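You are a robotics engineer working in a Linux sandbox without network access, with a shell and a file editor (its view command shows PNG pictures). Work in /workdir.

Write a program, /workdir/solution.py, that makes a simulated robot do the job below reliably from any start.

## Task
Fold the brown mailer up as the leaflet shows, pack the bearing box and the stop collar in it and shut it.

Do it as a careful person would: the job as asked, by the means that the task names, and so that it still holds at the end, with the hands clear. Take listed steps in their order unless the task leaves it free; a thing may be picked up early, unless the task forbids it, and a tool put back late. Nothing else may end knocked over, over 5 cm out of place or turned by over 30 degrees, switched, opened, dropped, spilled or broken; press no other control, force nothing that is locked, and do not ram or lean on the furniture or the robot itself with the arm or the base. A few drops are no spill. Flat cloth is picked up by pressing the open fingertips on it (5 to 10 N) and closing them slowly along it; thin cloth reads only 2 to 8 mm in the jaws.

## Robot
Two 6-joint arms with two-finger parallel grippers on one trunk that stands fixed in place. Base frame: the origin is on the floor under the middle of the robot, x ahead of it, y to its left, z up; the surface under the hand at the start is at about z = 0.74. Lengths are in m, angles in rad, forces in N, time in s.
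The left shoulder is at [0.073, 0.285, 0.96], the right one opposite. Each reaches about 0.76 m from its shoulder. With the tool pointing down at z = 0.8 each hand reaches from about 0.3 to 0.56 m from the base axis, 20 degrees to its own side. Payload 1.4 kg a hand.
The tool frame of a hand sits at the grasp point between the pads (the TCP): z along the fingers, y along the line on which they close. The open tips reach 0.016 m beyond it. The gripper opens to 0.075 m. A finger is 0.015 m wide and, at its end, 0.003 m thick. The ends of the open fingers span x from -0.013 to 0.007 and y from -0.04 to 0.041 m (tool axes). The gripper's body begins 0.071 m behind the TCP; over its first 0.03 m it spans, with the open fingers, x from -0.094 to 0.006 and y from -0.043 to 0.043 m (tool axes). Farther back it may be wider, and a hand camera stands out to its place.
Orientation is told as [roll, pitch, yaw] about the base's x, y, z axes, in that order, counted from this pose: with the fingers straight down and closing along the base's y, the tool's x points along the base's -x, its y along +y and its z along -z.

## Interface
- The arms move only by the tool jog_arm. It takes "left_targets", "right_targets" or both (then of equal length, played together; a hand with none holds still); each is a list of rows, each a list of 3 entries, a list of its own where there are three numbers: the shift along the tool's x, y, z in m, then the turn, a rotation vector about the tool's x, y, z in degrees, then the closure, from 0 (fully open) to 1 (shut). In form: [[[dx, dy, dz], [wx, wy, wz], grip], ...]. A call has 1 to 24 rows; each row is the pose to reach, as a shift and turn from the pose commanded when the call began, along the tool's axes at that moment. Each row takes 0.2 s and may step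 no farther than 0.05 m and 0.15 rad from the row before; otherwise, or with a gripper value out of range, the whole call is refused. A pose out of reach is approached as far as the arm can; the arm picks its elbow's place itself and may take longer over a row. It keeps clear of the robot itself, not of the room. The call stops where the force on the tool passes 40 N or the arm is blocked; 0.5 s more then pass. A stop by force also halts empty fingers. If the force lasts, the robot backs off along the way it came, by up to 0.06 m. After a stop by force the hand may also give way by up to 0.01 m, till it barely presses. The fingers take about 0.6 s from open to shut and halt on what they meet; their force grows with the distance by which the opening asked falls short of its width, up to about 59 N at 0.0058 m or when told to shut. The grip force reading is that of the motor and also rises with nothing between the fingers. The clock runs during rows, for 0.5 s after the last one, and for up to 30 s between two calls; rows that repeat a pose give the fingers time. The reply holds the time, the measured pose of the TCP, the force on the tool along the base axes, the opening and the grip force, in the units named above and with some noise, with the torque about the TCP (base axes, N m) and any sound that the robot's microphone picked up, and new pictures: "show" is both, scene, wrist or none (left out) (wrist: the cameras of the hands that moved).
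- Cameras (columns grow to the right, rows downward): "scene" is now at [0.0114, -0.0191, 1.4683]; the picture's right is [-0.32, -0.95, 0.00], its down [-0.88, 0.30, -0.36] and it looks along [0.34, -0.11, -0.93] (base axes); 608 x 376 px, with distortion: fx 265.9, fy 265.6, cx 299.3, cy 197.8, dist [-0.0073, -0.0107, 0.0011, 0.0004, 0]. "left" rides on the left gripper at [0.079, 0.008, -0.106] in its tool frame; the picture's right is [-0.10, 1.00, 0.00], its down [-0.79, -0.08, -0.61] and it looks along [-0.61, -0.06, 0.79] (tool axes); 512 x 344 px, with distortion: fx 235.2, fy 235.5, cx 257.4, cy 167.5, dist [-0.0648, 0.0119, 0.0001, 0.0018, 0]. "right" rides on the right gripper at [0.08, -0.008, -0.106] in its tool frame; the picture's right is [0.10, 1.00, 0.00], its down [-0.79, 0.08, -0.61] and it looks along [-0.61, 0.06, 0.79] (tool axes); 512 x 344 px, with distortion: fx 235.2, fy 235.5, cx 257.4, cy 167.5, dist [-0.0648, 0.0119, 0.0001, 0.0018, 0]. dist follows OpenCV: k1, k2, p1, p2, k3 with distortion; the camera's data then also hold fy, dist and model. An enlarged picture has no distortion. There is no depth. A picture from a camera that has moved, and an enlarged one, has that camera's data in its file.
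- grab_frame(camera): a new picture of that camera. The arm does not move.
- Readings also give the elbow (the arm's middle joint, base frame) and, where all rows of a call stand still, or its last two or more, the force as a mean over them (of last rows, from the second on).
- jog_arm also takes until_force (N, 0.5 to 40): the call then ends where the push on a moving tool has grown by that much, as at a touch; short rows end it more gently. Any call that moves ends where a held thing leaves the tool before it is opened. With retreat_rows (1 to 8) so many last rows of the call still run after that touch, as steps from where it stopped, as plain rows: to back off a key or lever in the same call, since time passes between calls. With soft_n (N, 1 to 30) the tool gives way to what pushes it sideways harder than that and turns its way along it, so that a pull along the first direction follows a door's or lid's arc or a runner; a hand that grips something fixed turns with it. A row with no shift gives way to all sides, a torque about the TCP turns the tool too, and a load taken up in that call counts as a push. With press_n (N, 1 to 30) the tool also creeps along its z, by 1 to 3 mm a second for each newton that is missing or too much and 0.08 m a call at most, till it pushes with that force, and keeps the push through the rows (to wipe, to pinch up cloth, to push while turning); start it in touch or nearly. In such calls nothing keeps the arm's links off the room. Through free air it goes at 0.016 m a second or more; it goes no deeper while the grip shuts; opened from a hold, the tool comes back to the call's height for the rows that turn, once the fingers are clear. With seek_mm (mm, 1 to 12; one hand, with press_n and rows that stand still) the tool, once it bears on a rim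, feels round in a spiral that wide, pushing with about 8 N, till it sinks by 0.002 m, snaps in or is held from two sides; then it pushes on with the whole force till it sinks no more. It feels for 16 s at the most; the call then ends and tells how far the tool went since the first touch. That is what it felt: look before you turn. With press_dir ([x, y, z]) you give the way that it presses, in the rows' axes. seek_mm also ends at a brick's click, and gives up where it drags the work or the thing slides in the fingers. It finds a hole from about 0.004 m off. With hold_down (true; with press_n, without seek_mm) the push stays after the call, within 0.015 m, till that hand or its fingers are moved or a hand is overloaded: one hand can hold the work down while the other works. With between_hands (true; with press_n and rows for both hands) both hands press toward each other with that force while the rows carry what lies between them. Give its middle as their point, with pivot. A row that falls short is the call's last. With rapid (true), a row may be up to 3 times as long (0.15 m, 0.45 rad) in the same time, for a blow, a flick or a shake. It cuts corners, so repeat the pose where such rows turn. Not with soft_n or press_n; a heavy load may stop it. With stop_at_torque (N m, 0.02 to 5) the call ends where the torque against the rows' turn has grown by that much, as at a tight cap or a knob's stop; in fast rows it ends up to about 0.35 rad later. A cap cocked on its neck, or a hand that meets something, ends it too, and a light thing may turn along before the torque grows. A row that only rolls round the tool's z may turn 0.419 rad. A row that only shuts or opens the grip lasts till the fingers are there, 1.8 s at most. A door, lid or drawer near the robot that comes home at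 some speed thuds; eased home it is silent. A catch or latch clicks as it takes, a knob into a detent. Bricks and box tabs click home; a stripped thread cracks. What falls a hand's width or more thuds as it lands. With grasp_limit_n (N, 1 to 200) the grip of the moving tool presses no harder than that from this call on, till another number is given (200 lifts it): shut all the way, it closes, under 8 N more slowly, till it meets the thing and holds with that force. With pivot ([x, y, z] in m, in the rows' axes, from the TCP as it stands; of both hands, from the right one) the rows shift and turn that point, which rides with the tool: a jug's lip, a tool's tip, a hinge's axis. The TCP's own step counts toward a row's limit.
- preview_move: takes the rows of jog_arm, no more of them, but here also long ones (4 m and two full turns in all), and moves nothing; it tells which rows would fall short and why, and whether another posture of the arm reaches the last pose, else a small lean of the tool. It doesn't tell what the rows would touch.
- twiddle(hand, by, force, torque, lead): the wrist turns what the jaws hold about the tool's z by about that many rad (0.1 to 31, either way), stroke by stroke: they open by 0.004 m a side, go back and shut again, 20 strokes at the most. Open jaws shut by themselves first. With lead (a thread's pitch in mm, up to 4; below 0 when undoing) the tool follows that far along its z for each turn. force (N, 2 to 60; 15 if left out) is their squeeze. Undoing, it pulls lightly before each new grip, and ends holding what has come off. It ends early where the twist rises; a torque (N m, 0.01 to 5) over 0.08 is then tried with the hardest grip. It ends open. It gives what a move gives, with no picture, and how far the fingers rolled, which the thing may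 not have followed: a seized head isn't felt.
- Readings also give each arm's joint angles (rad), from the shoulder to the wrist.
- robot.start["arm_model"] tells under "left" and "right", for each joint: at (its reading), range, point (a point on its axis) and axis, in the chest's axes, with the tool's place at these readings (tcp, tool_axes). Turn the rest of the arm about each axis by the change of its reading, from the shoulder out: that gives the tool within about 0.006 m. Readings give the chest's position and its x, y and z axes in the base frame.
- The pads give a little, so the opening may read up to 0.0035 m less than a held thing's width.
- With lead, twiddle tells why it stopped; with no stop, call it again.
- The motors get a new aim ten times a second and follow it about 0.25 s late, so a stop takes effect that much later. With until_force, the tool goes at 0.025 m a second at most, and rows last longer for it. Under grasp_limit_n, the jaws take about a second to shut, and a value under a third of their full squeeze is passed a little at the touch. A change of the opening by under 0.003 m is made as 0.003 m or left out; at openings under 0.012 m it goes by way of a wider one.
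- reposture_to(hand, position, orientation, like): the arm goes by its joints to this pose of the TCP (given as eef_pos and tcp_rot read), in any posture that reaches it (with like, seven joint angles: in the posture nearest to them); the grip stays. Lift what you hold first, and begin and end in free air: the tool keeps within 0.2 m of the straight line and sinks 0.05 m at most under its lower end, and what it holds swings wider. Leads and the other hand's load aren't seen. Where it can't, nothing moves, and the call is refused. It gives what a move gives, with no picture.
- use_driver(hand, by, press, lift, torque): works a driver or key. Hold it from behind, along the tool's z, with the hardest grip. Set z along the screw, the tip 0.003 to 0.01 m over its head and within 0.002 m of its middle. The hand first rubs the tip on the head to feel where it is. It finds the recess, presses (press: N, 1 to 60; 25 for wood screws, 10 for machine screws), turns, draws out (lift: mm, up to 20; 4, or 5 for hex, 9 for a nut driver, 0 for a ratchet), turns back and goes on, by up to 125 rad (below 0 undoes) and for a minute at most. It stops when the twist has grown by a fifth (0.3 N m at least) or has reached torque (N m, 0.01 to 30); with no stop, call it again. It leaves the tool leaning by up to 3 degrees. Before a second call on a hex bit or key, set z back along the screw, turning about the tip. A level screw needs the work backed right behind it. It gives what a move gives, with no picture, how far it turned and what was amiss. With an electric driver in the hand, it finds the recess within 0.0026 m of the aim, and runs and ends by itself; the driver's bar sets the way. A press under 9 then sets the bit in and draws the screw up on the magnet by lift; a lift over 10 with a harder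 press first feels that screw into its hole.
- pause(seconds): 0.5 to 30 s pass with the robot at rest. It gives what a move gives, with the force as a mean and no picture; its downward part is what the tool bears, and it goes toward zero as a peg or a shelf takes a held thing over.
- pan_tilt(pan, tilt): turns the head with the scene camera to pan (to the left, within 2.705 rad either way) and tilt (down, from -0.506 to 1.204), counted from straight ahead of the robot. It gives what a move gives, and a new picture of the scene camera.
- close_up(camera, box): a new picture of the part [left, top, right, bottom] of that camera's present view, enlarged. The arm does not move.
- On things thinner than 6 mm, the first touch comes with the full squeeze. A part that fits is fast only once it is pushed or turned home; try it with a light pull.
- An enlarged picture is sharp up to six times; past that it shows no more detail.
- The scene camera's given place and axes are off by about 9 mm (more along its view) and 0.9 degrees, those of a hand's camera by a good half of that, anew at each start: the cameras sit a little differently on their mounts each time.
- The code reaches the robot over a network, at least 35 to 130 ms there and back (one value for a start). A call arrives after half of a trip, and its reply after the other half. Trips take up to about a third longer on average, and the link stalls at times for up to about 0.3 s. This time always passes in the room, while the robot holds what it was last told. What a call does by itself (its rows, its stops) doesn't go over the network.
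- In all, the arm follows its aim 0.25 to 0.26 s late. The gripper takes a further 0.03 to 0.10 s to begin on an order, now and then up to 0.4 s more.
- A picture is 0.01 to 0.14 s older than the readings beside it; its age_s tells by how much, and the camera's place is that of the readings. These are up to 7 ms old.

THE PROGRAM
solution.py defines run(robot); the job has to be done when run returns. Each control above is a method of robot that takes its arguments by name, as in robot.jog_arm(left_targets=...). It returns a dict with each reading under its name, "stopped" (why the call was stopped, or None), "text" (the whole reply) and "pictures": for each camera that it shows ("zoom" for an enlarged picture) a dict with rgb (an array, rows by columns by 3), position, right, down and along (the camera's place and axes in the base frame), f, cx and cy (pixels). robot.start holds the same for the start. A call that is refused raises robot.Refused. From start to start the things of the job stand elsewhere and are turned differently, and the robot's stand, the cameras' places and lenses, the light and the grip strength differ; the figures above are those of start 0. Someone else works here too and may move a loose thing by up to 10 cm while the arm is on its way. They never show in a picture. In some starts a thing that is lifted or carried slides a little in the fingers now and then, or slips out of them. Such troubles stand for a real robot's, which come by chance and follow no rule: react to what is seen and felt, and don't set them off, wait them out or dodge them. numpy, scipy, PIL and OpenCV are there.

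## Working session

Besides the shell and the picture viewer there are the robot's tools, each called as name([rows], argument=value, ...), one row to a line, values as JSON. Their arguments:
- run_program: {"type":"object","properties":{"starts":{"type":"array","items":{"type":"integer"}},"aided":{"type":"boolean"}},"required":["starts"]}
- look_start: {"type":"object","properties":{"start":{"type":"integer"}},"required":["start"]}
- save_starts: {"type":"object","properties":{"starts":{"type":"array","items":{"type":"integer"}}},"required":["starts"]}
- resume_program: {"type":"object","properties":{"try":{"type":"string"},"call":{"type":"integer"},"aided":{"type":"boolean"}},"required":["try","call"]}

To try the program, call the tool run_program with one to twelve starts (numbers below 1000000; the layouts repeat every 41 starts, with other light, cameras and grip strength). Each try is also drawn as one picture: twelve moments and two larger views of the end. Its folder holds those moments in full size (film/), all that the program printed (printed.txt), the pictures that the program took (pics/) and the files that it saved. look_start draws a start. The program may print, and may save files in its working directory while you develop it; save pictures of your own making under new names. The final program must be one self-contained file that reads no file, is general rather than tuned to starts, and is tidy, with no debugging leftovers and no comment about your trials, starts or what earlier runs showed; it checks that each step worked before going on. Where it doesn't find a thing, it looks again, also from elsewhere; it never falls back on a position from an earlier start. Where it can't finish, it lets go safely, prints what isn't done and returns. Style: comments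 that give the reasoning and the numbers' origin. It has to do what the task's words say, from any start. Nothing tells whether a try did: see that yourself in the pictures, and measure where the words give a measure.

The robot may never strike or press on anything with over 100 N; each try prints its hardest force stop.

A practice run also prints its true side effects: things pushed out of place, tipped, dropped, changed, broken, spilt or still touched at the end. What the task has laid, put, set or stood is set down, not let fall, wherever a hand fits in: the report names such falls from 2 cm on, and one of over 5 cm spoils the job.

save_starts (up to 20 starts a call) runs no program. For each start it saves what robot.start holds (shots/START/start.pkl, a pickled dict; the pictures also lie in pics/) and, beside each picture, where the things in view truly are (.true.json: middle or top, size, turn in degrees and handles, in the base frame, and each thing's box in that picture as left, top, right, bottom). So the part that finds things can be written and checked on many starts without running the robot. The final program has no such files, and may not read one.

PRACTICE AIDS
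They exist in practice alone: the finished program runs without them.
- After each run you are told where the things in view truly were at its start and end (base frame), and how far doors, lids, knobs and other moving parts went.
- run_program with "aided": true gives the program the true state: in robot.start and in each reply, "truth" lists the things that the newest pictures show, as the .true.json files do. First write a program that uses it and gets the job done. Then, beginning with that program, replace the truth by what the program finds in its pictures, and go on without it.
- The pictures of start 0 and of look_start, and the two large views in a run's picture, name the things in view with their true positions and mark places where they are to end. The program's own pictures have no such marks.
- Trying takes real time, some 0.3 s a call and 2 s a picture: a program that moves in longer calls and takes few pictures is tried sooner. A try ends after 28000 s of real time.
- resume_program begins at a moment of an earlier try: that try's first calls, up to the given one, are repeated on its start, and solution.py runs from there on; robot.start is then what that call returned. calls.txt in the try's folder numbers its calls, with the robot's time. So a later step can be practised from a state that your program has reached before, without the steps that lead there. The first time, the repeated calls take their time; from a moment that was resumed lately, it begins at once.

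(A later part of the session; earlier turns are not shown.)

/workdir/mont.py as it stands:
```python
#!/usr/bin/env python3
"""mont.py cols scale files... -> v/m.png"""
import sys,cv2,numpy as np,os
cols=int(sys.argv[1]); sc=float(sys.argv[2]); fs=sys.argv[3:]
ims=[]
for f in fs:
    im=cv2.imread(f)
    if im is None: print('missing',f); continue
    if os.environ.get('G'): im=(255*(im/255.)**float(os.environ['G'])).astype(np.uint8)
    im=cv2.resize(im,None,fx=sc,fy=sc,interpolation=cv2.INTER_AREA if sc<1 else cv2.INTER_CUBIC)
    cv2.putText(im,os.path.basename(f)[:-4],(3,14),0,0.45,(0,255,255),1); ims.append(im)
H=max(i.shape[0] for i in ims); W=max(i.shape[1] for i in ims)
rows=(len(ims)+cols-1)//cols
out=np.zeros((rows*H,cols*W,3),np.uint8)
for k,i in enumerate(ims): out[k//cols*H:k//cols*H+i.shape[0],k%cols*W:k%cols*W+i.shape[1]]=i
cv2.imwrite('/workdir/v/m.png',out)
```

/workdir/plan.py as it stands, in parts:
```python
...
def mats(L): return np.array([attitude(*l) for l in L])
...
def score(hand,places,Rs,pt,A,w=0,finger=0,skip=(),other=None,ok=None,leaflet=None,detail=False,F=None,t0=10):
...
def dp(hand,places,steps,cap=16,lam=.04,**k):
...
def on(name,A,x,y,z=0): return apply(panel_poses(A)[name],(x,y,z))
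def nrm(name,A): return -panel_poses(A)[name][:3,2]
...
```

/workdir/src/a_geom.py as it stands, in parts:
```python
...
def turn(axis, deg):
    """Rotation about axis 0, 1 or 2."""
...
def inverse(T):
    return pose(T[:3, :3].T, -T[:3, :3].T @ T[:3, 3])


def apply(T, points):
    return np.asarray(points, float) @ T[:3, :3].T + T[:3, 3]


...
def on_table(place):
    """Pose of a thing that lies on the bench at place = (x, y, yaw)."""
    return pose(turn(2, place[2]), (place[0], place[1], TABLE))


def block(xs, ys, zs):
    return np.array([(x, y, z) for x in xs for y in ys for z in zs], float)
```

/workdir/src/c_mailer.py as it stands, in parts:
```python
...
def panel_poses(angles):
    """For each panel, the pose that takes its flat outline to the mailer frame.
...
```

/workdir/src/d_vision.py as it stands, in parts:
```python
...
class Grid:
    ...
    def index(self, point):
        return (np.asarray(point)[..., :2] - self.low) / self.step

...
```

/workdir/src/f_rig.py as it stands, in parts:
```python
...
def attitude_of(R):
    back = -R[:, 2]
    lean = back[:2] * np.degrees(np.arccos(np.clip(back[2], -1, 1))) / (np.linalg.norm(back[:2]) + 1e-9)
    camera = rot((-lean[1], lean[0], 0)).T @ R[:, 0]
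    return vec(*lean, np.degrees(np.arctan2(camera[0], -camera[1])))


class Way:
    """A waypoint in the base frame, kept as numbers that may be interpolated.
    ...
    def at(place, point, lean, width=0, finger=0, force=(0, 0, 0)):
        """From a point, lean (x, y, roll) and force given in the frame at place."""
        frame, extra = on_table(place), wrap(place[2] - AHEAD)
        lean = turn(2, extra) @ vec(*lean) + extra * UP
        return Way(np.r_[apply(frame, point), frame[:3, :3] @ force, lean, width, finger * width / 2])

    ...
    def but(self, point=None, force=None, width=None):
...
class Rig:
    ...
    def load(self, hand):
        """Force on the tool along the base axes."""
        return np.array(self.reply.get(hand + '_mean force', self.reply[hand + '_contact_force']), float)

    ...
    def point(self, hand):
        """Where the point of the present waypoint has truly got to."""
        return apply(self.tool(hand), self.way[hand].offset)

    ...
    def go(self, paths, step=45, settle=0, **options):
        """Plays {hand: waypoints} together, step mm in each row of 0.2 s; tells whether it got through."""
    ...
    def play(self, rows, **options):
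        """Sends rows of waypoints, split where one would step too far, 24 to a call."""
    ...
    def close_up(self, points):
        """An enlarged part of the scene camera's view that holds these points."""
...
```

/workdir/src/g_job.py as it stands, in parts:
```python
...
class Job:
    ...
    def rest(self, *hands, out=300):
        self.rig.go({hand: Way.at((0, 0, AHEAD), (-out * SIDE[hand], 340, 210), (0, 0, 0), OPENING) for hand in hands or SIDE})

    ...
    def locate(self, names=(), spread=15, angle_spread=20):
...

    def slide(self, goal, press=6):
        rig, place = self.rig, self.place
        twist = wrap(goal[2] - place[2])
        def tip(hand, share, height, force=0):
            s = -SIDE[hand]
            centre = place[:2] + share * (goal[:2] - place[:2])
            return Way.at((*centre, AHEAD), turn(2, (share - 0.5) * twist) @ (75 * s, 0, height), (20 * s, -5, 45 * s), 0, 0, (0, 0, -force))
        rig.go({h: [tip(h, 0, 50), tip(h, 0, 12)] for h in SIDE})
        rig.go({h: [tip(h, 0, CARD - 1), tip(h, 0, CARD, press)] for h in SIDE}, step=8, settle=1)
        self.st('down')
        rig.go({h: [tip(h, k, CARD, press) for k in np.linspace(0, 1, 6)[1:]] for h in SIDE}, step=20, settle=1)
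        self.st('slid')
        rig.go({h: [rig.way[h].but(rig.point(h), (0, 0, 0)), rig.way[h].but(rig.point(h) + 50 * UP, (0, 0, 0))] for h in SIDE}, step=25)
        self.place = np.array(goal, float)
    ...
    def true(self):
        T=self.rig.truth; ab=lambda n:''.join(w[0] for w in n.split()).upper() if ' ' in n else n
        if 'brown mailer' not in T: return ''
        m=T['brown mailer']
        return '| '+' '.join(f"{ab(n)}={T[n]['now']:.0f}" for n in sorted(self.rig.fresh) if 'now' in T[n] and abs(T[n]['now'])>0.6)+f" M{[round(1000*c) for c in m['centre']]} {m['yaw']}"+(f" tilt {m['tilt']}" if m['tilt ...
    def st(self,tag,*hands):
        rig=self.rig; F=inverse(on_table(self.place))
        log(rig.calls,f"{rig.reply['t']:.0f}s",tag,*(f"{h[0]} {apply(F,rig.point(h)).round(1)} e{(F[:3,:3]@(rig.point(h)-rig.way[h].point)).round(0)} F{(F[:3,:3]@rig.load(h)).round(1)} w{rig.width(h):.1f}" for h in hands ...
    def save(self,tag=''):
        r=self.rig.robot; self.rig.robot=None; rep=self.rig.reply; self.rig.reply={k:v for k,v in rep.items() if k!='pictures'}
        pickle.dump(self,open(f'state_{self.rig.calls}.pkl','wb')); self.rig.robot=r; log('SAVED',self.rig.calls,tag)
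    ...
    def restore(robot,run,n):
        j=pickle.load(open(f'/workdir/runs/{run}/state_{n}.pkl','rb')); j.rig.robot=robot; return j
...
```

View /workdir/start0/pics/000_scene.png

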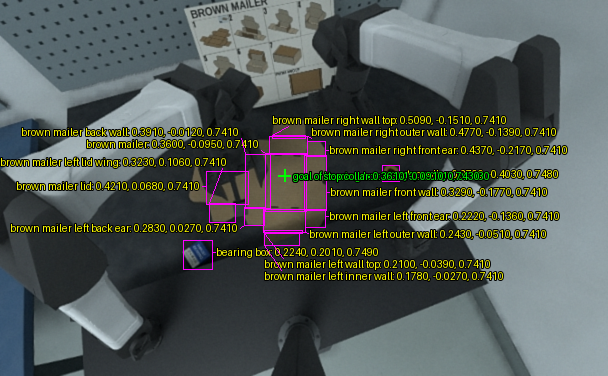

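```bash
cd /workdir && cat >> plan.py <<'E'
def dp2(hand,places,steps,cap=14,lam=.04,**k):
    """steps carry their own candidates: Rs, labels"""
    Ss=[];C=lambda S:np.maximum(cap-S,0)**2/10
    for s in steps:
        a={**k,**s}; a.pop('labels'); ex=a.pop('extra',0); Rs=a.pop('Rs'); S=score(hand,places,Rs,**a); Ss.append((S,C(S)+ex))
    cost=Ss[0][1]; back=[]
    for a,b,(S,c) in zip(steps,steps[1:],Ss[1:]):
        tr=b['Rs'].reshape(-1,9)@a['Rs'].reshape(-1,9).T; D=np.degrees(np.arccos(np.clip((tr-1)/2,-1,1)))
        M=cost[None]+lam*D+lam*D**2/15; back.append(M.argmin(1)); cost=M.min(1)+c
    j=cost.argmin(); path=[j]
    for B in back[::-1]: j=B[j]; path.append(j)
    for s,(S,c),j in zip(steps,Ss,path[::-1]):
        a={**k,**s,'ok':None}; lab=a.pop('labels')[j]; R=a.pop('Rs')[j]; a.pop('extra',0)
        d=score(hand,places,R[None],**a,detail=True)
        print(lab,np.round(s['pt']).astype(int),attitude_of(R).round().astype(int),'S %.0f/%.0f'%(S[j],S.max()),' '.join(f'{n}={v[0]}' for n,v in d.items()).replace(', ',','))
def fork(psi,flip=1):
    # tool axes in a right-hand flap's flat frame; back vector from +x turned toward +y by psi; flip=1: camera toward -y
    z=-vec(cos(psi),sin(psi),0); x=flip*vec(sin(psi),-cos(psi),0); return np.column_stack([x,np.cross(z,x),z])
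E
cat > p1.py <<'E'
from plan import *
for pl in ([(380,0,-90)],[(300,0,-90)],[(390,0,-120)],[(330,0,-120)]):
    print(pl); st=[]
    for th in (0,20,45,70,90,115,140,160):
        A={'back':th}; lab=[(th,ph,ps) for ph in range(-35,61,5) for ps in range(-30,71,10) if ph*cos(th)>=-2 and (th<80 or ph<=0)]
        Rs=np.array([panel_poses({'back':th,'right back ear':ph})['right back ear'][:3,:3]@fork(ps) for _,ph,ps in lab])
        st.append(dict(pt=on('back',A,95,100,0)+(4*UP if th==0 else 0),A=A,Rs=Rs,labels=lab,w=8,skip=('right back ear',),extra=np.array([abs(l[1])*.03 for l in lab]),t0=22))
    dp2('right',pl,st)
E
time python3 p1.py
```

```text
[(380, 0, -90)]
(0, 55, -30) [ 95 100   6] [ 32 -32 -10] S 25/32 card=28 table=25 ik=111 shelf=99 q=[16,41,119,-21,-20,33]
(20, 60, -20) [95 97 16] [ 31 -39   0] S 16/28 card=16 table=17 ik=97 shelf=99 q=[18,37,127,-32,-15,25]
(45, 55, 0) [95 87 32] [ 38 -39  15] S 14/19 card=14 table=16 ik=89 shelf=99 q=[17,35,131,-37,-22,13]
(70, 40, 20) [95 71 42] [ 49 -31  40] S 2/2 card=2 table=14 ik=87 shelf=99 q=[14,33,132,-34,-36,-9]
(90, 0, 30) [95 57 45] [60  0 90] S 2/2 card=2 table=14 ik=59 shelf=99 q=[10,39,111,13,-58,-70]
(115, 0, 30) [95 38 41] [ 61 -15 105] S -2/-2 card=-2 table=6 ik=70 shelf=96 q=[13,32,138,-31,-53,-71]
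(140, -10, 20) [95 23 29] [ 69 -12 134] S -2/-2 card=-2 table=0 ik=42 shelf=69 q=[10,41,143,-47,-62,-97]
(160, -15, 20) [95 16 16] [ 68 -18 151] S -2/-2 card=-2 table=0 ik=17 shelf=35 q=[12,51,149,-70,-57,-110]
[(300, 0, -90)]
(0, 55, -30) [ 95 100   6] [ 32 -32 -10] S 25/32 card=28 table=25 ik=71 shelf=80 q=[20,33,140,-34,-18,36]
(20, 60, -20) [95 97 16] [ 31 -39   0] S 16/28 card=16 table=17 ik=58 shelf=52 q=[23,30,146,-44,-11,28]
(45, 55, 0) [95 87 32] [ 38 -39  15] S 14/19 card=14 table=16 ik=50 shelf=41 q=[22,27,150,-49,-19,16]
(70, 40, 20) [95 71 42] [ 49 -31  40] S 2/2 card=2 table=14 ik=48 shelf=43 q=[19,25,151,-47,-33,-5]
(90, 0, 30) [95 57 45] [60  0 90] S 2/2 card=2 table=14 ik=61 shelf=99 q=[13,27,134,-2,-58,-65]
(115, 0, 30) [95 38 41] [ 61 -15 105] S -2/-2 card=-2 table=6 ik=35 shelf=16 q=[17,26,157,-48,-50,-65]
(140, -15, 20) [95 23 29] [ 66  -8 137] S -2/-2 card=-2 table=9 ik=32 shelf=2 q=[14,35,159,-53,-58,-101]
(160, -15, 10) [95 16 16] [ 72  -6 157] S -7/-7 card=-2 table=-4 ik=-2 shelf=-7 q=[11,52,158,-71,-67,-119]
[(390, 0, -120)]
(0, 55, -30) [ 95 100   6] [ 32 -32 -10] S 25/32 card=28 table=25 ik=63 shelf=62 q=[21,32,143,-40,4,59]
(20, 60, -20) [95 97 16] [ 31 -39   0] S 16/28 card=16 table=17 ik=58 shelf=47 q=[26,30,146,-44,14,50]
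(45, 55, 0) [95 87 32] [ 38 -39  15] S 14/19 card=14 table=16 ik=49 shelf=30 q=[27,27,151,-52,10,37]
(70, 40, 20) [95 71 42] [ 49 -31  40] S 2/2 card=2 table=14 ik=41 shelf=20 q=[25,26,154,-58,-3,16]
(90, 0, 30) [95 57 45] [60  0 90] S 2/2 card=2 table=14 ik=51 shelf=52 q=[15,25,149,-45,-38,-26]
(115, -15, 20) [95 38 41] [ 65   5 121] S -2/-2 card=-2 table=-1 ik=37 shelf=13 q=[17,32,156,-64,-42,-51]
(140, -35, 0) [95 23 29] [ 58  26 159] S 5/5 card=13 table=5 ik=43 shelf=55 q=[13,32,147,-33,-58,-96]
(160, -35, -10) [95 16 16] [ 57  25 175] S 12/12 card=14 table=12 ik=13 shelf=39 q=[15,36,150,-40,-55,-112]
[(330, 0, -120)]
(0, 60, -30) [ 95 100   6] [ 27 -31  -8] S 22/32 card=31 table=28 ik=44 shelf=22 q=[28,25,153,-38,11,62]
(20, 60, -10) [95 97 16] [ 31 -29   3] S 28/28 card=28 table=39 ik=43 shelf=28 q=[26,21,153,-36,6,51]
(45, 60, 10) [95 87 32] [ 31 -30  15] S 13/13 card=13 table=45 ik=42 shelf=31 q=[31,15,154,-32,10,42]
(70, 60, 20) [95 71 42] [ 31 -43  24] S 2/2 card=2 table=26 ik=34 shelf=3 q=[44,16,158,-40,30,37]
(90, 0, 40) [95 57 45] [50  0 90] S 2/2 card=2 table=40 ik=38 shelf=36 q=[23,12,156,-32,-27,-26]
(115, -30, 20) [95 38 41] [ 56  19 134] S -2/-2 card=-2 table=14 ik=32 shelf=18 q=[18,20,159,-38,-49,-68]
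(140, -35, 0) [95 23 29] [ 58  26 159] S -8/-8 card=13 table=5 ik=26 shelf=-8 q=[17,30,162,-50,-56,-91]
(160, -30, -20) [95 16 16] [ 61  36 180] S -10/-10 card=-2 table=-10 ik=3 shelf=0 q=[13,44,158,-53,-68,-116]
real	0m13.692s
user	0m11.424s
sys	0m1.693s
```

```bash
cd /workdir && cat > p1.py <<'E'
from plan import *
for pl in ([(380,0,-90)],[(300,0,-90)],[(390,0,-120)],[(340,0,-105)]):
    print(pl); st=[]
    for th,w,x,rs in ((0,50,100,range(0,81,10)),(20,50,88,range(0,71,10)),(45,40,85,range(0,51,10)),(70,30,85,range(0,31,10)),(90,14,85,(-10,0,10)),(115,14,85,(-20,-10,0,10)),(140,14,85,(-20,-10,0,10)),(160,12,85,(-20,-10,0,10))):
        A={'back':th}; lab=[(th,ph,ps,r) for ph in range(-40,61,5) for ps in range(-30,61,10) for r in rs if ph*cos(th)>=-2 and (th<80 or ph<=0)]
        Rs=np.array([panel_poses({'back':th,'right back ear':ph})['right back ear'][:3,:3]@fork(ps,-1)@turn(2,-r) for _,ph,ps,r in lab])
        st.append(dict(pt=on('back',A,x,98,-2)+(3*UP if th==0 else 0),A=A,Rs=Rs,labels=lab,w=w,finger=1,skip=('right back ear','back'),extra=np.array([abs(l[1])*.05 for l in lab]),t0=15))
    print(fork(0,-1)[:,1], (fork(0,-1)@turn(2,-60))[:,0])
    dp2('right',pl,st)
E
time python3 p1.py
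```

```text
[(380, 0, -90)]
[ 0.  0. -1.] [0.   0.5  0.87]
(0, 60, 10, 80) [100  98   2] [ 30  10 -97] S 9/9 card=10 table=9 ik=25 shelf=99 q=[10,54,88,43,-31,106]
(20, 50, 20, 70) [88 96 14] [ 37   5 -96] S 16/19 card=16 table=17 ik=24 shelf=99 q=[10,51,98,29,-37,106]
(45, 40, 30, 50) [85 87 29] [ 42  -3 -98] S 12/12 card=12 table=24 ik=12 shelf=99 q=[10,45,110,14,-40,112]
(70, -5, 40, 20) [85 73 40] [ 51  19 -74] S 4/5 card=4 table=7 ik=59 shelf=99 q=[6,65,75,59,-52,71]
(90, -25, 40, 10) [85 59 43] [ 45  21 -55] S 8/8 card=8 table=18 ik=46 shelf=99 q=[8,67,68,65,-47,54]
(115, -30, 30, 10) [85 41 40] [ 49  12 -38] S 13/19 card=18 table=13 ik=76 shelf=99 q=[8,57,87,42,-50,43]
(140, -35, 30, 0) [85 26 30] [ 45  -4 -33] S 14/22 card=14 table=24 ik=89 shelf=99 q=[10,44,113,9,-43,49]
(160, -40, 20, -10) [85 18 18] [ 46  -7 -28] S 15/21 card=15 table=17 ik=89 shelf=99 q=[10,44,118,-1,-43,46]
[(300, 0, -90)]
[ 0.  0. -1.] [0.   0.5  0.87]
(0, 60, 10, 80) [100  98   2] [ 30  10 -97] S 9/9 card=10 table=9 ik=19 shelf=99 q=[12,42,114,28,-31,108]
(20, 50, 20, 70) [88 96 14] [ 37   5 -96] S 16/17 card=16 table=17 ik=18 shelf=99 q=[12,40,122,14,-37,109]
(45, 35, 30, 50) [85 87 29] [ 45   0 -95] S 8/8 card=8 table=16 ik=18 shelf=99 q=[10,38,129,3,-44,109]
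(70, -5, 40, 20) [85 73 40] [ 51  19 -74] S 4/5 card=4 table=7 ik=71 shelf=99 q=[7,52,105,41,-52,73]
(90, -25, 40, 10) [85 59 43] [ 45  21 -55] S 8/9 card=8 table=18 ik=81 shelf=99 q=[10,52,99,46,-48,57]
(115, -30, 30, 10) [85 41 40] [ 49  12 -38] S 13/19 card=18 table=13 ik=75 shelf=96 q=[10,45,114,26,-50,46]
(140, -35, 30, 0) [85 26 30] [ 45  -4 -33] S 14/22 card=14 table=24 ik=80 shelf=41 q=[12,34,135,-6,-43,53]
(160, -40, 20, -10) [85 18 18] [ 46  -7 -28] S 15/21 card=15 table=17 ik=71 shelf=33 q=[13,35,140,-17,-42,50]
[(390, 0, -120)]
[ 0.  0. -1.] [0.   0.5  0.87]
(0, 60, 50, 70) [100  98   2] [ 22  52 -96] S 3/11 card=11 table=3 ik=12 shelf=99 q=[3,67,75,79,-43,112]
(20, 50, 50, 70) [88 96 14] [ 26  35 -86] S 2/2 card=2 table=16 ik=7 shelf=99 q=[5,50,99,47,-41,115]
(45, 5, 50, 30) [85 87 29] [ 43  34 -82] S -2/-2 card=-2 table=-2 ik=16 shelf=99 q=[2,48,112,28,-54,110]
(70, -5, 40, 30) [85 73 40] [ 51  19 -64] S 4/4 card=4 table=6 ik=22 shelf=99 q=[4,42,130,-11,-52,107]
(90, -25, 40, 10) [85 59 43] [ 45  21 -55] S 8/9 card=8 table=18 ik=45 shelf=99 q=[5,40,125,2,-49,96]
(115, -30, 30, 10) [85 41 40] [ 49  12 -38] S 13/19 card=18 table=13 ik=62 shelf=99 q=[8,38,136,-20,-45,87]
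(140, -35, 30, 0) [85 26 30] [ 45  -4 -33] S 14/22 card=14 table=24 ik=53 shelf=47 q=[16,33,149,-39,-27,88]
(160, -40, 20, -10) [85 18 18] [ 46  -7 -28] S 15/21 card=15 table=17 ik=48 shelf=32 q=[18,36,151,-49,-23,85]
[(340, 0, -105)]
[ 0.  0. -1.] [0.   0.5  0.87]
(0, 60, 20, 80) [100  98   2] [ 29  21 -95] S 6/6 card=16 table=7 ik=6 shelf=99 q=[8,44,111,34,-34,115]
(20, 45, 30, 70) [88 96 14] [ 38  16 -90] S 9/10 card=13 table=9 ik=12 shelf=99 q=[7,42,119,20,-42,112]
(45, 30, 40, 50) [85 87 29] [ 42  12 -87] S 2/2 card=2 table=19 ik=11 shelf=99 q=[8,38,126,9,-43,113]
(70, -5, 40, 20) [85 73 40] [ 51  19 -74] S 4/5 card=4 table=7 ik=50 shelf=99 q=[4,45,120,16,-54,93]
(90, -25, 40, 10) [85 59 43] [ 45  21 -55] S 8/9 card=8 table=18 ik=76 shelf=99 q=[6,45,113,26,-50,74]
(115, -30, 30, 10) [85 41 40] [ 49  12 -38] S 13/19 card=18 table=13 ik=77 shelf=91 q=[7,40,127,3,-50,66]
(140, -35, 30, 0) [85 26 30] [ 45  -4 -33] S 14/22 card=14 table=24 ik=62 shelf=41 q=[13,32,144,-25,-37,71]
(160, -40, 20, -10) [85 18 18] [ 46  -7 -28] S 15/21 card=15 table=17 ik=54 shelf=33 q=[14,35,148,-36,-35,68]
real	0m20.371s
user	0m18.279s
sys	0m2.314s
```

```bash
cd /workdir && cat > p1.py <<'E'
from plan import *
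import plan
plan.L=np.array([(x,y,r) for x in range(20,81,5) for y in range(-40,61,10) for r in range(-120,166,15)],float); plan.RL=mats(plan.L)
for pl,x,y in (([(380,0,-90)],85,92),([(380,0,-90)],85,105),([(390,0,-115)],85,98)):
    print(pl); st=[]
    for th in (3,20,45,70,90,115,140,160):
        A={'back':th}; n=nrm('back',A); lim=np.interp(th,[0,70,90,115],[-.8,-.5,-.2,0.1])
        st.append(dict(pt=on('back',A,x,y,-3),A=A,skip=('right back ear','back') if th<100 else (),t0=15,ok=lambda R,n=n,lim=lim:-R[:,:,2]@n>lim))
    dp('right',pl,st)
E
time python3 p1.py | sed 's/, /,/g'
```

```text
[(380,0,-90)]
[85 92  0] [ 35 -30 -30] score 18 best 23 card=20 table=18 ik=109 shelf=99 q=[14,44,121,-25,-25,53]
[85 91 11] [ 45 -30 -30] score 16 best 27 card=16 table=19 ik=105 shelf=99 q=[11,47,121,-32,-35,55]
[85 84 24] [ 55 -20 -30] score 12 best 26 card=12 table=16 ik=77 shelf=99 q=[7,50,114,-20,-49,55]
[85 71 34] [ 65 -20 -15] score 13 best 17 card=13 table=20 ik=59 shelf=99 q=[6,51,117,-33,-58,47]
[85 60 37] [ 50  20 -15] score 13 best 15 card=14 table=13 ik=40 shelf=99 q=[9,72,57,68,-52,16]
[85 44 35] [ 35  20 -15] score 14 best 19 card=14 table=36 ik=44 shelf=99 q=[13,66,62,66,-38,23]
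[85 31 27] [ 30  20 -15] score 22 best 33 card=22 table=35 ik=50 shelf=99 q=[15,63,67,63,-34,26]
[85 24 16] [ 25  20 -15] score 17 best 38 card=17 table=28 ik=51 shelf=99 q=[17,63,68,62,-29,28]
[(380,0,-90)]
[ 85 105   1] [ 35 -30 -30] score 20 best 24 card=20 table=20 ik=116 shelf=99 q=[14,45,117,-23,-25,53]
[ 85 103  15] [ 45 -40 -30] score 14 best 27 card=14 table=14 ik=78 shelf=99 q=[11,48,126,-49,-31,58]
[85 93 34] [ 60 -40 -30] score 12 best 21 card=12 table=14 ik=45 shelf=99 q=[8,55,126,-65,-46,67]
[85 76 46] [ 75 -20 -15] score 13 best 19 card=13 table=18 ik=42 shelf=99 q=[5,58,116,-50,-67,59]
[85 60 50] [80  0  0] score 13 best 15 card=13 table=18 ik=18 shelf=99 q=[5,59,99,-4,-79,26]
[85 39 47] [45 20 15] score 13 best 20 card=13 table=56 ik=48 shelf=99 q=[13,63,66,64,-48,-8]
[85 21 35] [45 20 15] score 19 best 31 card=19 table=44 ik=60 shelf=99 q=[13,60,74,58,-48,-7]
[85 12 21] [45 20 15] score 19 best 36 card=19 table=30 ik=69 shelf=99 q=[13,60,78,54,-48,-7]
[(390,0,-115)]
[85 98  1] [ 40 -10  75] score 17 best 23 card=17 table=18 ik=96 shelf=99 q=[19,34,127,-18,-20,-24]
[85 97 13] [ 45 -10  75] score 17 best 33 card=17 table=17 ik=88 shelf=99 q=[17,32,131,-23,-24,-23]
[85 88 29] [ 50 -10  75] score 15 best 23 card=15 table=20 ik=78 shelf=99 q=[17,29,136,-29,-28,-22]
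[85 74 39] [75 20 30] score 11 best 12 card=11 table=11 ik=30 shelf=99 q=[2,53,120,-36,-73,29]
[85 60 43] [65 30 30] score 16 best 20 card=16 table=24 ik=34 shelf=99 q=[4,52,106,10,-71,7]
[85 42 40] [55 30 30] score 14 best 30 card=14 table=35 ik=51 shelf=99 q=[7,49,105,19,-62,6]
[85 27 30] [45 30 30] score 19 best 37 card=19 table=37 ik=68 shelf=99 q=[10,48,103,26,-54,7]
[85 19 19] [45 30 30] score 19 best 37 card=19 table=25 ik=68 shelf=99 q=[11,49,105,22,-54,8]
real	0m18.896s
user	0m16.388s
sys	0m2.254s
```

```bash
cd /workdir && cat ex.py; ls runs; ls runs/012_start17 runs/018_start17 | head -40; python3 - <<'E'
import json
d=json.load(open('shots/17/pics/000_scene.true.json')) if __import__('os').path.exists('shots/17/pics/000_scene.true.json') else None
import glob; print(glob.glob('shots/17/*')+glob.glob('shots/17/*/*'))
for t in d['things'][:5]: print(t)
E
```

```text
from lib import *
class X:
    def __init__(s,b,O,yaw): s.b=b; s.O=np.array(O); s.M=rz(np.radians(yaw))
    def W(s,*v): return s.O+s.M@(np.array(v,float).ravel()/1000.)
    def D(s,*v): return s.M@unit(np.array(v,float).ravel())
    def pose(s,h,pt,R,off=(0,0,16),F=(0,0,0),g=None):
        at=s.W(pt); p=at-R@np.array(off)/1000.
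        m=ik(h,p,R)[1]
        if m<0.02: log('REACH',h,pt,round(m,2),ik(h,p,R)[0])
        return (*loaded(h,p,R,at,s.M@np.array(F,float)),g)
    def at(s,h,off=(0,0,16)):
        p,R=s.b.pose(h); return s.M.T@(p+R@np.array(off)/1000.-s.O)*1000
    def st(s,h,tag='',off=(0,0,16)):
        log(s.b.n,tag,h[0],np.round(s.at(h,off),1),'F',np.round(s.M.T@s.b.force(h),1),s.b.angles())
    def look(s,pt,half,name='s'): return s.b.look(s.W(pt),half/1000.,name)
def true_frame(b):
    T=b.truth; m=T['brown mailer']; c=np.array(m['centre'][:2]); a=np.radians(m['yaw']); num=den=0
    for n,d in (('lid',90),('tuck flap',90),('left inner wall',180),('right inner wall',0),('left wall top',180),('right wall top',0),('left outer wall',180),('right outer wall',0),('back wall',90),('front wall',-90)):
        t=T.get(n)
        if t and n in b.fresh:
            v=np.array(t['centre'][:2])-c; e=(np.arctan2(v[1],v[0])-np.radians(d)-a+np.pi/2)%np.pi-np.pi/2
            if abs(e)<.05: num+=e*(v@v); den+=v@v
    return X(b,[*c,.74],np.degrees(a+num/max(den,1e-9)))
def hold(x,h,pt,R,g=1,F=15,off=(0,0,16),repo=True):
    b=x.b; pt=np.array([pt[0],pt[1],3.])
    if repo: b.repo(h,*x.pose(h,pt+[0,0,100],R,off)[:2])
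    b.move(**{h:[x.pose(h,pt+[0,0,20],R,off,g=g),x.pose(h,pt-[0,0,6],R,off)]},settle=1)
    pt=x.at(h,off); b.move(**{h:x.pose(h,pt,R,off,(0,0,-F))},step=.01,settle=1); x.st(h,'hold',off)
def catch(x,h,edge,out,R,g=0,Fh=7,repo=True,gap=10):
    """outer finger to the edge; returns off, contact point"""
    b=x.b; out=np.array([out[0],out[1],0.]); edge=np.array([edge[0],edge[1],0.]); Z=np.array([0,0,1.])
    off=(0,37.5*(1-g)*np.sign(R[:,1]@x.D(out)),16)
    P=lambda pt,F=(0,0,0): x.pose(h,pt,R,off,F,g)
    s=edge+gap*out
    if repo: b.repo(h,*P(s+80*Z)[:2])
    b.move(**{h:[P(s+15*Z),P(s-8*Z)]},settle=1); x.st(h,'table',off)
    z0=x.at(h,off)[2]; edge=edge+z0*Z
    b.move(**{h:[P(s+(z0-2)*Z),P(edge-12*out-3*Z)]},step=.004,settle=1); x.st(h,'seek',off)
    for F in (4,Fh):
        e=x.at(h,off); b.move(**{h:P(e,-F*out-1.5*Z)},step=.004,settle=1); x.st(h,'edge',off)
    return off,x.at(h,off)
002_start7
003_start9
004_start9
005_start9
006_start9
007_start9
008_start9
009_start17
010_start17
011_start17
012_start17
013_start17
014_start17
015_start11
015_start13
015_start18
016_start17
016_start9
017_start17
018_start17
runs/012_start17:
010_R.png
012_R.png
014_R.png
016_R.png
018_R.png
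020_R.png
022_R.png
024_R.png
026_R.png
calls.txt
film
film.png
log.txt
pics
printed.txt
solution.py
states.pkl

runs/018_start17:
calls.txt
film
film.png
log.txt
pics
printed.txt
solution.py
state_73.pkl
['shots/17/start.pkl', 'shots/17/pics', 'shots/17/pics/000_scene.png', 'shots/17/pics/000_left.json', 'shots/17/pics/000_left.png', 'shots/17/pics/000_scene.json', 'shots/17/pics/000_scene.true.json', 'shots/17/pics/000_right.true.json', 'shots/17/pics/000_right.png', 'shots/17/pics/000_left.true.json', 'shots/17/pics/000_right.json']
{'name': 'brown mailer', 'centre': [0.416, -0.052, 0.741], 'size': [0.186, 0.113, 0.003], 'yaw': -105.0, 'tilt': 0, 'foot_top_z': [0.74, 0.743], 'box': [256, 163, 327, 205]}
{'name': 'bearing box', 'centre': [0.534, 0.222, 0.749], 'size': [0.054, 0.054, 0.018], 'yaw': 45.0, 'tilt': 0, 'foot_top_z': [0.74, 0.758], 'box': [177, 148, 205, 173]}
{'name': 'brown mailer inside', 'top': [0.42, -0.053, 0.743], 'size': [0.142, 0.086], 'yaw': -105.0}
{'name': 'stop collar', 'centre': [0.528, -0.239, 0.748], 'size': [0.044, 0.044, 0.017], 'yaw': 26.0, 'tilt': 0, 'foot_top_z': [0.74, 0.757], 'box': [341, 132, 357, 147]}
{'name': 'brown mailer right inner wall', 'centre': [0.367, -0.24, 0.742], 'handles': [[0.362, -0.262, 0.742]], 'moves': 'turns', 'axis': [-0.97, 0.25, 0.0], 'pivot': [0.375, -0.21, 0.742], 'now': -0.0, 'shut_open': [90.0, 0.0], 'box': [351, 170, 375, 207]}
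```

```bash
cd /workdir && cat runs/012_start17/solution.py; cut -c1-150 runs/012_start17/log.txt | head -30; python3 - <<'E'
import json
d=json.load(open('shots/17/pics/000_scene.true.json'))
for t in d['things'][5:]: print(t['name'],t.get('shut_open'),{k:v for k,v in t.items() if k not in('name','centre','handles','moves','axis','pivot','now','shut_open','box')})
E
```

```text
import sys; sys.path.insert(0,'/workdir')
from ex import *
def run(robot):
    b=Bot(robot); b.restore('011_start17',9); x=X(b,[.416,-.052,.74],-104.7); D=x.D
    h='right'; t=np.radians(20)
    R=frame(D(-np.sin(t),0,-np.cos(t)),D(0,-1,0)); u=-83
    off=(0,-37.5,16); e=x.at(h,off)
    P=lambda pt,F=(0,0,0),g=0: x.pose(h,pt,R,off,F,g)
    L=51
    def arc(a,r,F=0,T=0,dn=1.5):
        a=np.radians(a); d=np.array([np.cos(a),0,np.sin(a)]); n=np.array([-np.sin(a),0,np.cos(a)])
        return e+[-L,0,1.5]+r*d-dn*n,-F*d+T*n
    b.zoom('right',[150,110,240,170],'R')
    for a in (4,7,9,11,13,15,17,19):
        b.move(right=P(*arc(a,L,7,1)),step=.003,settle=2); x.st(h,f'a{a}',off)
        b.zoom('right',[150,110,240,170],'R')
    b.head(2.5,0)
11 a4 r [141.4 -80.1   1.2] F [7.4 0.2 0. ] RFE=0 | M [0.416, -0.052, 0.742] -105.0 tilt 0
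13 a7 r [141.6 -80.4   1.8] F [ 6.8  0.3 -0.8] RFE=2 | M [0.416, -0.052, 0.742] -105.0 tilt 0
15 a9 r [141.5 -80.3   3.4] F [ 6.5  0.2 -0.6] RFE=3 | M [0.416, -0.052, 0.742] -105.0 tilt 0
17 a11 r [141.2 -80.1   5. ] F [ 7.3 -0.3 -0.7] RFE=5 | M [0.416, -0.052, 0.742] -104.0 tilt 0
19 a13 r [141.5 -80.2   6.1] F [ 6.3 -0.5 -0.7] RFE=6 | M [0.416, -0.052, 0.742] -104.0 tilt 0
21 a15 r [140.9 -80.3   8.4] F [ 6.7 -0.3 -0.6] RFE=8 | M [0.416, -0.052, 0.742] -104.0 tilt 0
23 a17 r [140.9 -80.1   9.7] F [ 6.8 -0.3 -0.4] RFE=10 | M [0.416, -0.052, 0.742] -104.0 tilt 0
25 a19 r [140.7 -80.2  10.9] F [ 7.  -0.5 -0. ] RFE=11 | M [0.416, -0.052, 0.742] -104.0 tilt 0
brown mailer right wall top [90.0, 0.0] {}
brown mailer right outer wall [90.0, 0.0] {}
brown mailer right front ear [90.0, 0.0] {}
brown mailer left inner wall [90.0, 0.0] {}
```

```bash
cd /workdir && python3 - <<'E'
import re
s=open('src/g_job.py').read()
a=s.index("    def slide(self"); b=s.index("    #DEV<")
s=s[:a]+'''    def way(self, hand, point, lean, width=0, finger=0, force=(0, 0, 0)):
        """A waypoint in the mailer frame, written for the right hand and mirrored for the left."""
        s = -SIDE[hand]
        flip = vec(s, 1, 1)
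        return Way.at(self.place, flip * point, vec(s, 1, s) * lean, width, s * finger, flip * force)

    def tip(self, hand):
        """Where the hand's point is, in the coordinates of way()."""
        return apply(inverse(on_table(self.place)), self.rig.point(hand)) * (-SIDE[hand], 1, 1)

    def hold(self, hand, spot, lean=(25, 0, 90), width=OPENING, force=20, height=70):
        rig, spot = self.rig, vec(*spot, CARD)
        rig.go({hand: [self.way(hand, spot + z * UP, lean, width) for z in (height, 12)]})
        rig.go({hand: [self.way(hand, spot, lean, width, 0, (0, 0, -f)) for f in (2, force)]}, step=12, settle=1)
        self.st('hold', hand)

    def let_go(self, hand, shift=(0, 0, 60)):
        rig = self.rig
        here = rig.way[hand].but(rig.point(hand), (0, 0, 0))
        shift = turn(2, self.place[2]) @ (vec(-SIDE[hand], 1, 1) * shift)
        rig.go({hand: [here, here.but(here.point + shift)]}, step=25)

    def peel(self, hand, edge, heading, radius, to, lean=20, width=50):
        rig, edge, out = self.rig, vec(*edge, 0), vec(cos(heading), sin(heading), 0)
        lean = (*(lean * out[:2]), heading)

        def way(point, force=(0, 0, 0)):
            return self.way(hand, point, lean, width, -1, force)
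        start = edge + 10 * out
        rig.go({hand: [way(start + 70 * UP), way(start + 12 * UP)]})
        rig.go({hand: way(start - 3 * UP, -UP)}, step=8, settle=1)
        self.st('table', hand)
        floor = self.tip(hand)[2] * UP
        rig.go({hand: [way(start + floor, -UP), way(edge + floor - 8 * out, -UP)]}, step=5, settle=1)
        self.st('seek', hand)
        for force in (4, 7):
            rig.go({hand: way(self.tip(hand), -force * out - 1.5 * UP)}, step=6, settle=1)
            self.st('edge', hand)
        crease = self.tip(hand) - radius * out + CARD / 2 * UP
        for part in np.array_split(np.arange(3, to + 1, 3), 3):
            rows = []
            for angle in part:
                along, across = cos(angle) * out + sin(angle) * UP, cos(angle) * UP - sin(angle) * out
                rows.append({hand: way(crease + radius * along - CARD / 2 * across, -7 * along + 1.3 * across)})
            rig.play(rows)
            self.st(f'peel {angle}', hand)

    def snap(self, tag, half=170, centre=(0, 0, 40)):  #DEV
        p = self.rig.close_up(apply(on_table(self.place), block((-half, half), (-half * .6, half * .6), (0,)) + centre))  #DEV
        cv2.imwrite(f'{self.rig.calls:03d}_{tag}.png', p.rgb[..., ::-1].astype(np.uint8))  #DEV
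'''+s[b:]
open('src/g_job.py','w').write(s)
E
cat > solution.py <<'E'
import sys; sys.path.insert(0,'/workdir/src')
from g_job import *
def run(robot):
    j=Job.restore(robot,'018_start17',73); rig=j.rig; R,Lh='right','left'
    j.hold(Lh,(0,82))
    j.peel(R,(141,82),0,EAR,48)
    j.let_go(R,(25,0,10)); j.st('released',R)
    j.let_go(Lh); j.hold(Lh,(-10,-25),(30,-10,90)); j.snap('a'); j.save()
    on=lambda th,x,y,z=-3: apply(panel_poses({'back':th})['back'],(x,y,z))
    rig.go({R:[j.way(R,(160,100,40),(40,-30,-30)),j.way(R,(155,100,4),(40,-30,-30))]}); j.st('out',R)
    rig.go({R:[j.way(R,(120,100,3),(40,-30,-30)),j.way(R,(102,100,4),(40,-30,-30))]},step=10); j.st('under',R)
    for th,x,lean in ((12,100,(42,-30,-30)),(20,84,(45,-35,-30)),(45,84,(58,-30,-30)),(70,84,(68,-18,-20)),(82,84,(62,5,-15)),(92,84,(50,20,-15)),(105,84,(42,20,-15))):
        rig.go({R:j.way(R,on(th,x,100,-4),lean)},step=8,settle=1); j.st(f'th {th}',R)
        if th in(20,45,70,92): j.snap(str(th))
    j.save()
E
```

```text
(no output)
```

resume_program(try="018_start17", call=73, aided=true)

```text
start 17: the program ran to its end; ended at 162 s after 28 calls; force stops 0; side effects: spares mailer front is still touched; picture: runs/019_start17/film.png
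truly, at the start (base frame, m): brown mailer middle [0.416, -0.052, 0.741], turned -105.0 degrees; bearing box middle [0.534, 0.222, 0.749], turned 45.0 degrees; brown mailer inside top [0.42, -0.053, 0.743], turned -105.0 degrees; stop collar middle [0.528, -0.239, 0.748], turned 26.0 degrees; brown mailer right inner wall middle [0.367, -0.24, 0.742], turned to -0.0 degrees (shut 90.0, open 0.0); brown mailer right wall top middle [0.376, -0.207, 0.742], turned to -0.0 degrees (shut 90.0, open 0.0); brown mailer right outer wall middle [0.385, -0.173, 0.742], turned to 0.0 degrees (shut 90.0, open 0.0); brown mailer right front ear middle [0.303, -0.141, 0.742], turned to 0.0 degrees (shut 90.0, open 0.0); brown mailer left inner wall middle [0.465, 0.136, 0.742], turned to 0.0 degrees (shut 90.0, open 0.0)
truly, at the end (base frame, m): brown mailer middle [0.375, 0.013, 0.742], turned -83.0 degrees; bearing box middle [0.534, 0.222, 0.749], turned 45.0 degrees; brown mailer inside top [0.379, 0.013, 0.743], turned -83.0 degrees; stop collar middle [0.528, -0.239, 0.748], turned 26.0 degrees; brown mailer right back ear middle [0.474, -0.088, 0.754], turned to 30.0 degrees (shut 90.0, open 0.0); brown mailer front wall middle [0.288, 0.002, 0.741], turned to 0.2 degrees (shut 90.0, open 0.0); brown mailer right outer wall middle [0.39, -0.112, 0.742], turned to 0.6 degrees (shut 90.0, open 0.0); brown mailer right wall top middle [0.394, -0.146, 0.742], turned to 0.0 degrees (shut 90.0, open 0.0); brown mailer right inner wall middle [0.398, -0.18, 0.743], turned to 0.0 degrees (shut 90.0, open 0.0); brown mailer back wall middle [0.462, 0.023, 0.742], turned to -0.5 degrees (shut 90.0, open 0.0); brown mailer right front ear middle [0.303, -0.112, 0.742], turned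 to 0.1 degrees (shut 90.0, open 0.0); brown mailer left outer wall middle [0.36, 0.137, 0.742], turned to 0.6 degrees (shut 90.0, open 0.0); brown mailer left front ear middle [0.275, 0.116, 0.742], turned to 0.1 degrees (shut 90.0, open 0.0); brown mailer right lid wing middle [0.561, -0.071, 0.742], turned to 0.0 degrees (shut 90.0, open 0.0); brown mailer left back ear middle [0.447, 0.137, 0.742], turned to 0.0 degrees (shut 90.0, open 0.0); brown mailer left wall top middle [0.356, 0.171, 0.742], turned to 0.2 degrees (shut 90.0, open 0.0)
truly, parts that move: brown mailer right inner wall turns from 90 (shut) to 0 (open) degrees: -0 at the start, -0 to -0 on the way, 0 at the end; brown mailer right wall top turns from 90 (shut) to 0 (open) degrees: -0 at the start, -0 to -0 on the way, 0 at the end; brown mailer right outer wall turns from 90 (shut) to 0 (open) degrees: 0 at the start, 0 to 0.6 on the way, 0.6 at the end; brown mailer right front ear turns from 90 (shut) to 0 (open) degrees: 0 at the start, 0 to 0.1 on the way, 0.1 at the end; brown mailer left inner wall turns from 90 (shut) to 0 (open) degrees: 0 at the start, 0 to 0 on the way, 0 at the end; brown mailer left wall top turns from 90 (shut) to 0 (open) degrees: 0 at the start, 0 to 0.2 on the way, 0.2 at the end; brown mailer left front ear turns from 90 (shut) to 0 (open) degrees: 0 at the start, 0 to 0.1 on the way, 0.1 at the end; brown mailer right back ear turns from 90 (shut) to 0 (open) degrees: 0 at the start, 0 to 60.3 on the way, 30 at the end
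```

```bash
cd /workdir && ./rr; d=$(ls -dt runs/*/ | head -1); G=0.6 ./mont.py 3 0.8 $d/[0-9]*.png
```

```text
/workdir/runs/019_start17/
75 127s hold l [-1.9 81 3.8] e[-2 -1 1] F[1 0.2 21.1] w74.7 | M[385, -3, 741] -93.0
77 131s table r [152.6 83.4 1.5] e[2 1 5] F[0.2 -0.2 3.9] w50.4 | M[385, -3, 741] -93.0
78 133s seek r [139.9 80.8 -0.1] e[7 -1 -2] F[1.3 -1 0.1] w50.6 | M[385, -3, 741] -93.0
79 134s edge r [140.2 82.5 0.5] e[0 2 1] F[3.5 0.8 1.5] w50.7 | M[385, -3, 741] -93.0
80 136s edge r [140.6 81.2 0.1] e[0 -1 -0] F[6.7 -0.8 0.7] w51.0 | M[385, -3, 741] -93.0
81 137s peel 18 r [140.2 83.5 8.8] e[2 2 -7] F[6.6 1.9 -1.6] w51.0 | RBE=9 M[385, -3, 741] -93.0
82 139s peel 33 r [137.4 80.1 20.5] e[4 -1 -8] F[7.4 -1.8 1.2] w51.0 | RBE=22 M[385, -3, 741] -93.0
83 140s peel 48 r [135.2 81.7 25.1] e[10 0 -13] F[6.4 0.1 1.4] w51.0 | RBE=28 M[385, -3, 741] -93.0
84 142s released r [161 83.6 32.4] e[1 2 -3] F[-0.2 -0.2 0] w50.4 | RBE=8 M[385, -3, 741] -93.0
87 149s hold l [12.4 -23.7 11.3] e[2 1 8] F[-0.4 2.9 24.7] w74.5 | RBE=8 M[385, -3, 742] -93.0
SAVED 88 
89 151s out r [156 102.1 6.5] e[1 2 3] F[0.1 0.6 0.4] w0.0 | RBE=8 M[385, -3, 742] -93.0
90 153s under r [136.5 106.8 -0.7] e[35 7 -5] F[11.4 -3.5 5.8] w0.0 | RBE=6 M[384, 1, 742] -91.0
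91 154s th 12 r [122.6 110 1.4] e[23 10 -5] F[3.5 -1.6 1.4] w0.0 | RBE=10 M[379, 6, 742] -87.0
92 155s th 20 r [106.3 116.4 11] e[22 18 -2] F[5 1 0.7] w0.0 | RBE=21 M[375, 12, 742] -83.0
94 156s th 45 r [89.7 95.4 25.8] e[6 5 -4] F[1.5 0.1 -0.2] w0.0 | FW=2 RBE=43 M[375, 13, 743] -83.0 tilt 2
96 158s th 70 r [87.7 79.8 38.2] e[4 5 -3] F[0.2 0.2 0.3] w0.0 | FW=4 LOW=1 RBE=57 M[375, 13, 745] -83.0 tilt 4
98 159s th 82 r [89.1 66.9 42.4] e[5 0 -2] F[1 -2.2 0.7] w0.0 | RBE=60 M[375, 13, 742] -83.0
99 161s th 92 r [88.2 59.4 46.5] e[4 0 1] F[1 -1.2 0.3] w0.0 | RBE=60 M[375, 13, 742] -83.0
101 162s th 105 r [85.4 50.2 43] e[1 1 -2] F[-0.1 0.3 0.7] w0.0 | RBE=30 M[375, 13, 742] -83.0
SAVED 101 
28.03:06
```

View /workdir/v/m.png

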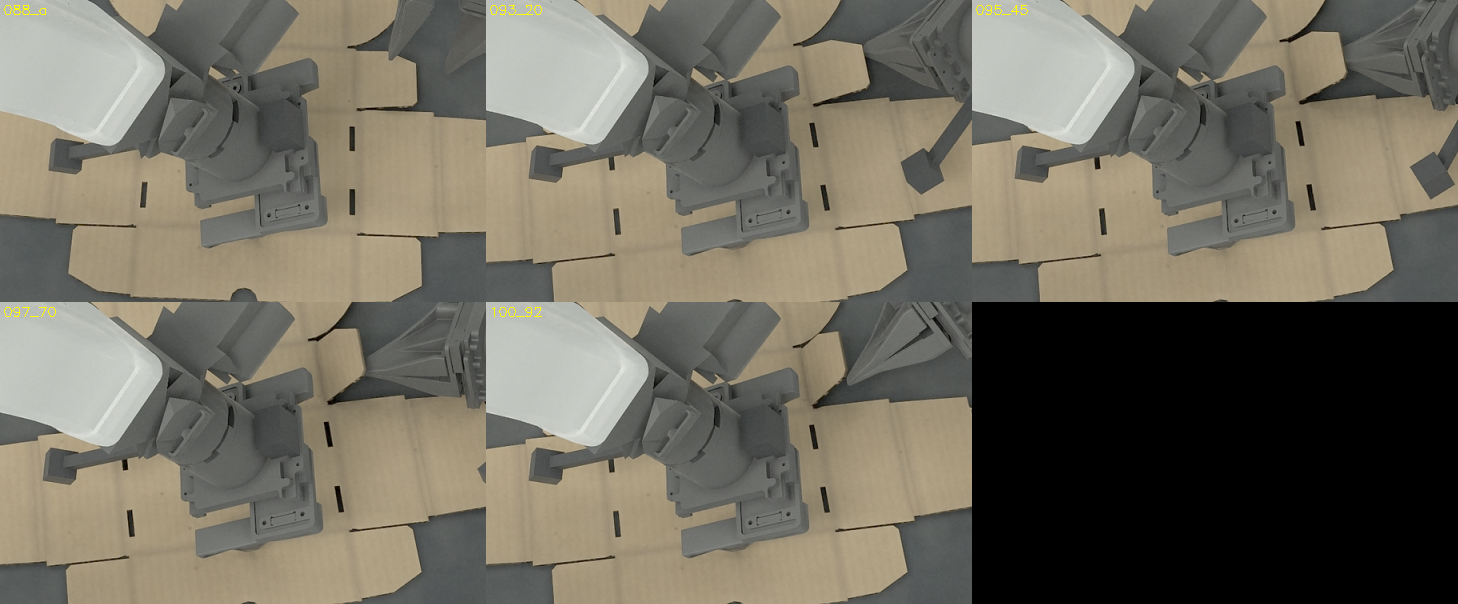

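```bash
cd /workdir && cat > solution.py <<'E'
import sys; sys.path.insert(0,'/workdir/src')
from g_job import *
def fork(psi,flip=1):
    z=-vec(cos(psi),sin(psi),0); x=flip*vec(sin(psi),-cos(psi),0); return np.column_stack([x,np.cross(z,x),z])
def run(robot):
    j=Job.restore(robot,'019_start17',101); rig=j.rig; R,Lh='right','left'
    rig.go({R:j.way(R,(170,50,80),(30,0,0))}); j.let_go(Lh); j.rest()
    j.place=vec(378,14,-83); j.angles={'right back ear':30}; j.locate(['right back ear']); j.save()
    j.hold(Lh,(-10,-20),(30,0,90))
    def W(th,ph,ps,x,w,y=95):
        T=panel_poses({'back':th,'right back ear':ph})['right back ear']
        return j.way(R,apply(T,(x,y,0)),attitude_of(T[:3,:3]@fork(ps)),w)
    def under(x,z,el,w=30): return j.way(R,(x,95,z),(90-el,0,0),w,-1)
    rig.go({R:[under(160,50,45),under(150,5,45)]}); j.st('out',R)
    rig.go({R:[under(125,5,45),under(108,12,45)]},step=10,settle=1); j.st('under',R)
    rig.go({R:W(0,45,0,108,7)},step=10,settle=3); j.st('fork',R); j.snap('fork')
    for th,ph,ps in ((20,45,0),(45,42,5),(70,28,20),(90,0,30)):
        rig.go({R:W(th,ph,ps,104,7)},step=8,settle=2); j.st(f'th {th} {ph}',R)
    j.snap('90'); j.save()
    for th,ph,ps in ((90,-10,30),(90,-20,30),(95,-30,30)):
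        rig.go({R:W(th,ph,ps,104,7)},step=8,settle=2); j.st(f'th {th} {ph}',R)
    j.snap('neg')
    rig.go({R:[W(90,-20,30,104,7),W(60,0,20,108,50)]},step=10,settle=2); j.st('open',R)
    rig.go({R:[W(55,10,10,170,50)]},step=15,settle=2); j.st('free',R); j.snap('free'); j.save()
E
```

```text
(no output)
```

resume_program(try="019_start17", call=101, aided=true)

```text
start 17: the program ran to its end; ended at 197 s after 22 calls; force stops 0; side effects: spares collar is still touched; picture: runs/020_start17/film.png
truly, at the start (base frame, m): brown mailer middle [0.416, -0.052, 0.741], turned -105.0 degrees; bearing box middle [0.534, 0.222, 0.749], turned 45.0 degrees; brown mailer inside top [0.42, -0.053, 0.743], turned -105.0 degrees; stop collar middle [0.528, -0.239, 0.748], turned 26.0 degrees; brown mailer right inner wall middle [0.367, -0.24, 0.742], turned to -0.0 degrees (shut 90.0, open 0.0); brown mailer right wall top middle [0.376, -0.207, 0.742], turned to -0.0 degrees (shut 90.0, open 0.0); brown mailer right outer wall middle [0.385, -0.173, 0.742], turned to 0.0 degrees (shut 90.0, open 0.0); brown mailer right front ear middle [0.303, -0.141, 0.742], turned to 0.0 degrees (shut 90.0, open 0.0); brown mailer left inner wall middle [0.465, 0.136, 0.742], turned to 0.0 degrees (shut 90.0, open 0.0)
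truly, at the end (base frame, m): brown mailer middle [0.345, 0.025, 0.741], turned -74.0 degrees; bearing box middle [0.534, 0.222, 0.749], turned 45.0 degrees; brown mailer inside top [0.348, 0.026, 0.743], turned -74.0 degrees; stop collar middle [0.393, -0.289, 0.748], turned -16.0 degrees; brown mailer back wall middle [0.423, 0.047, 0.76], turned to 36.8 degrees (shut 90.0, open 0.0); brown mailer right inner wall middle [0.397, -0.162, 0.742], turned to 0.1 degrees (shut 90.0, open 0.0); brown mailer right wall top middle [0.388, -0.129, 0.742], turned to 0.1 degrees (shut 90.0, open 0.0); brown mailer front wall middle [0.26, 0.001, 0.742], turned to 1.2 degrees (shut 90.0, open 0.0); brown mailer right back ear middle [0.45, -0.064, 0.764], turned to 13.1 degrees (shut 90.0, open 0.0); brown mailer right outer wall middle [0.378, -0.095, 0.742], turned to 0.1 degrees (shut 90.0, open 0.0); brown mailer left outer wall middle [0.311, 0.146, 0.742], turned to 0.2 degrees (shut 90.0, open 0.0); brown mailer right front ear middle [0.292, -0.109, 0.743], turned to 1.0 degrees (shut 90.0, open 0.0); brown mailer right lid wing middle [0.519, -0.035, 0.811], turned to 0.0 degrees (shut 90.0, open 0.0); brown mailer left back ear middle [0.391, 0.158, 0.76], turned to 0.0 degrees (shut 90.0, open 0.0); brown mailer lid middle [0.491, 0.066, 0.811], turned to -1.2 degrees (shut 90.0, open 0.0); brown mailer left front ear middle [0.23, 0.112, 0.743], turned to 1.2 degrees (shut 90.0, open 0.0)
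truly, parts that move: brown mailer right inner wall turns from 90 (shut) to 0 (open) degrees: -0 at the start, -0 to 0.1 on the way, 0.1 at the end; brown mailer right wall top turns from 90 (shut) to 0 (open) degrees: -0 at the start, -0 to 0.1 on the way, 0.1 at the end; brown mailer right outer wall turns from 90 (shut) to 0 (open) degrees: 0 at the start, -0.1 to 0.6 on the way, 0.1 at the end; brown mailer right front ear turns from 90 (shut) to 0 (open) degrees: 0 at the start, 0 to 1 on the way, 1 at the end; brown mailer left inner wall turns from 90 (shut) to 0 (open) degrees: 0 at the start, 0 to 0 on the way, 0 at the end; brown mailer left wall top turns from 90 (shut) to 0 (open) degrees: 0.2 at the start, 0.2 to 0.2 on the way, 0.2 at the end; brown mailer left outer wall turns from 90 (shut) to 0 (open) degrees: 0 at the start, 0 to 0.8 on the way, 0.2 at the end; brown mailer left front ear turns from 90 (shut) to 0 (open) degrees: 0 at the start, 0 to 1.4 on the way, 1.2 at the end
```

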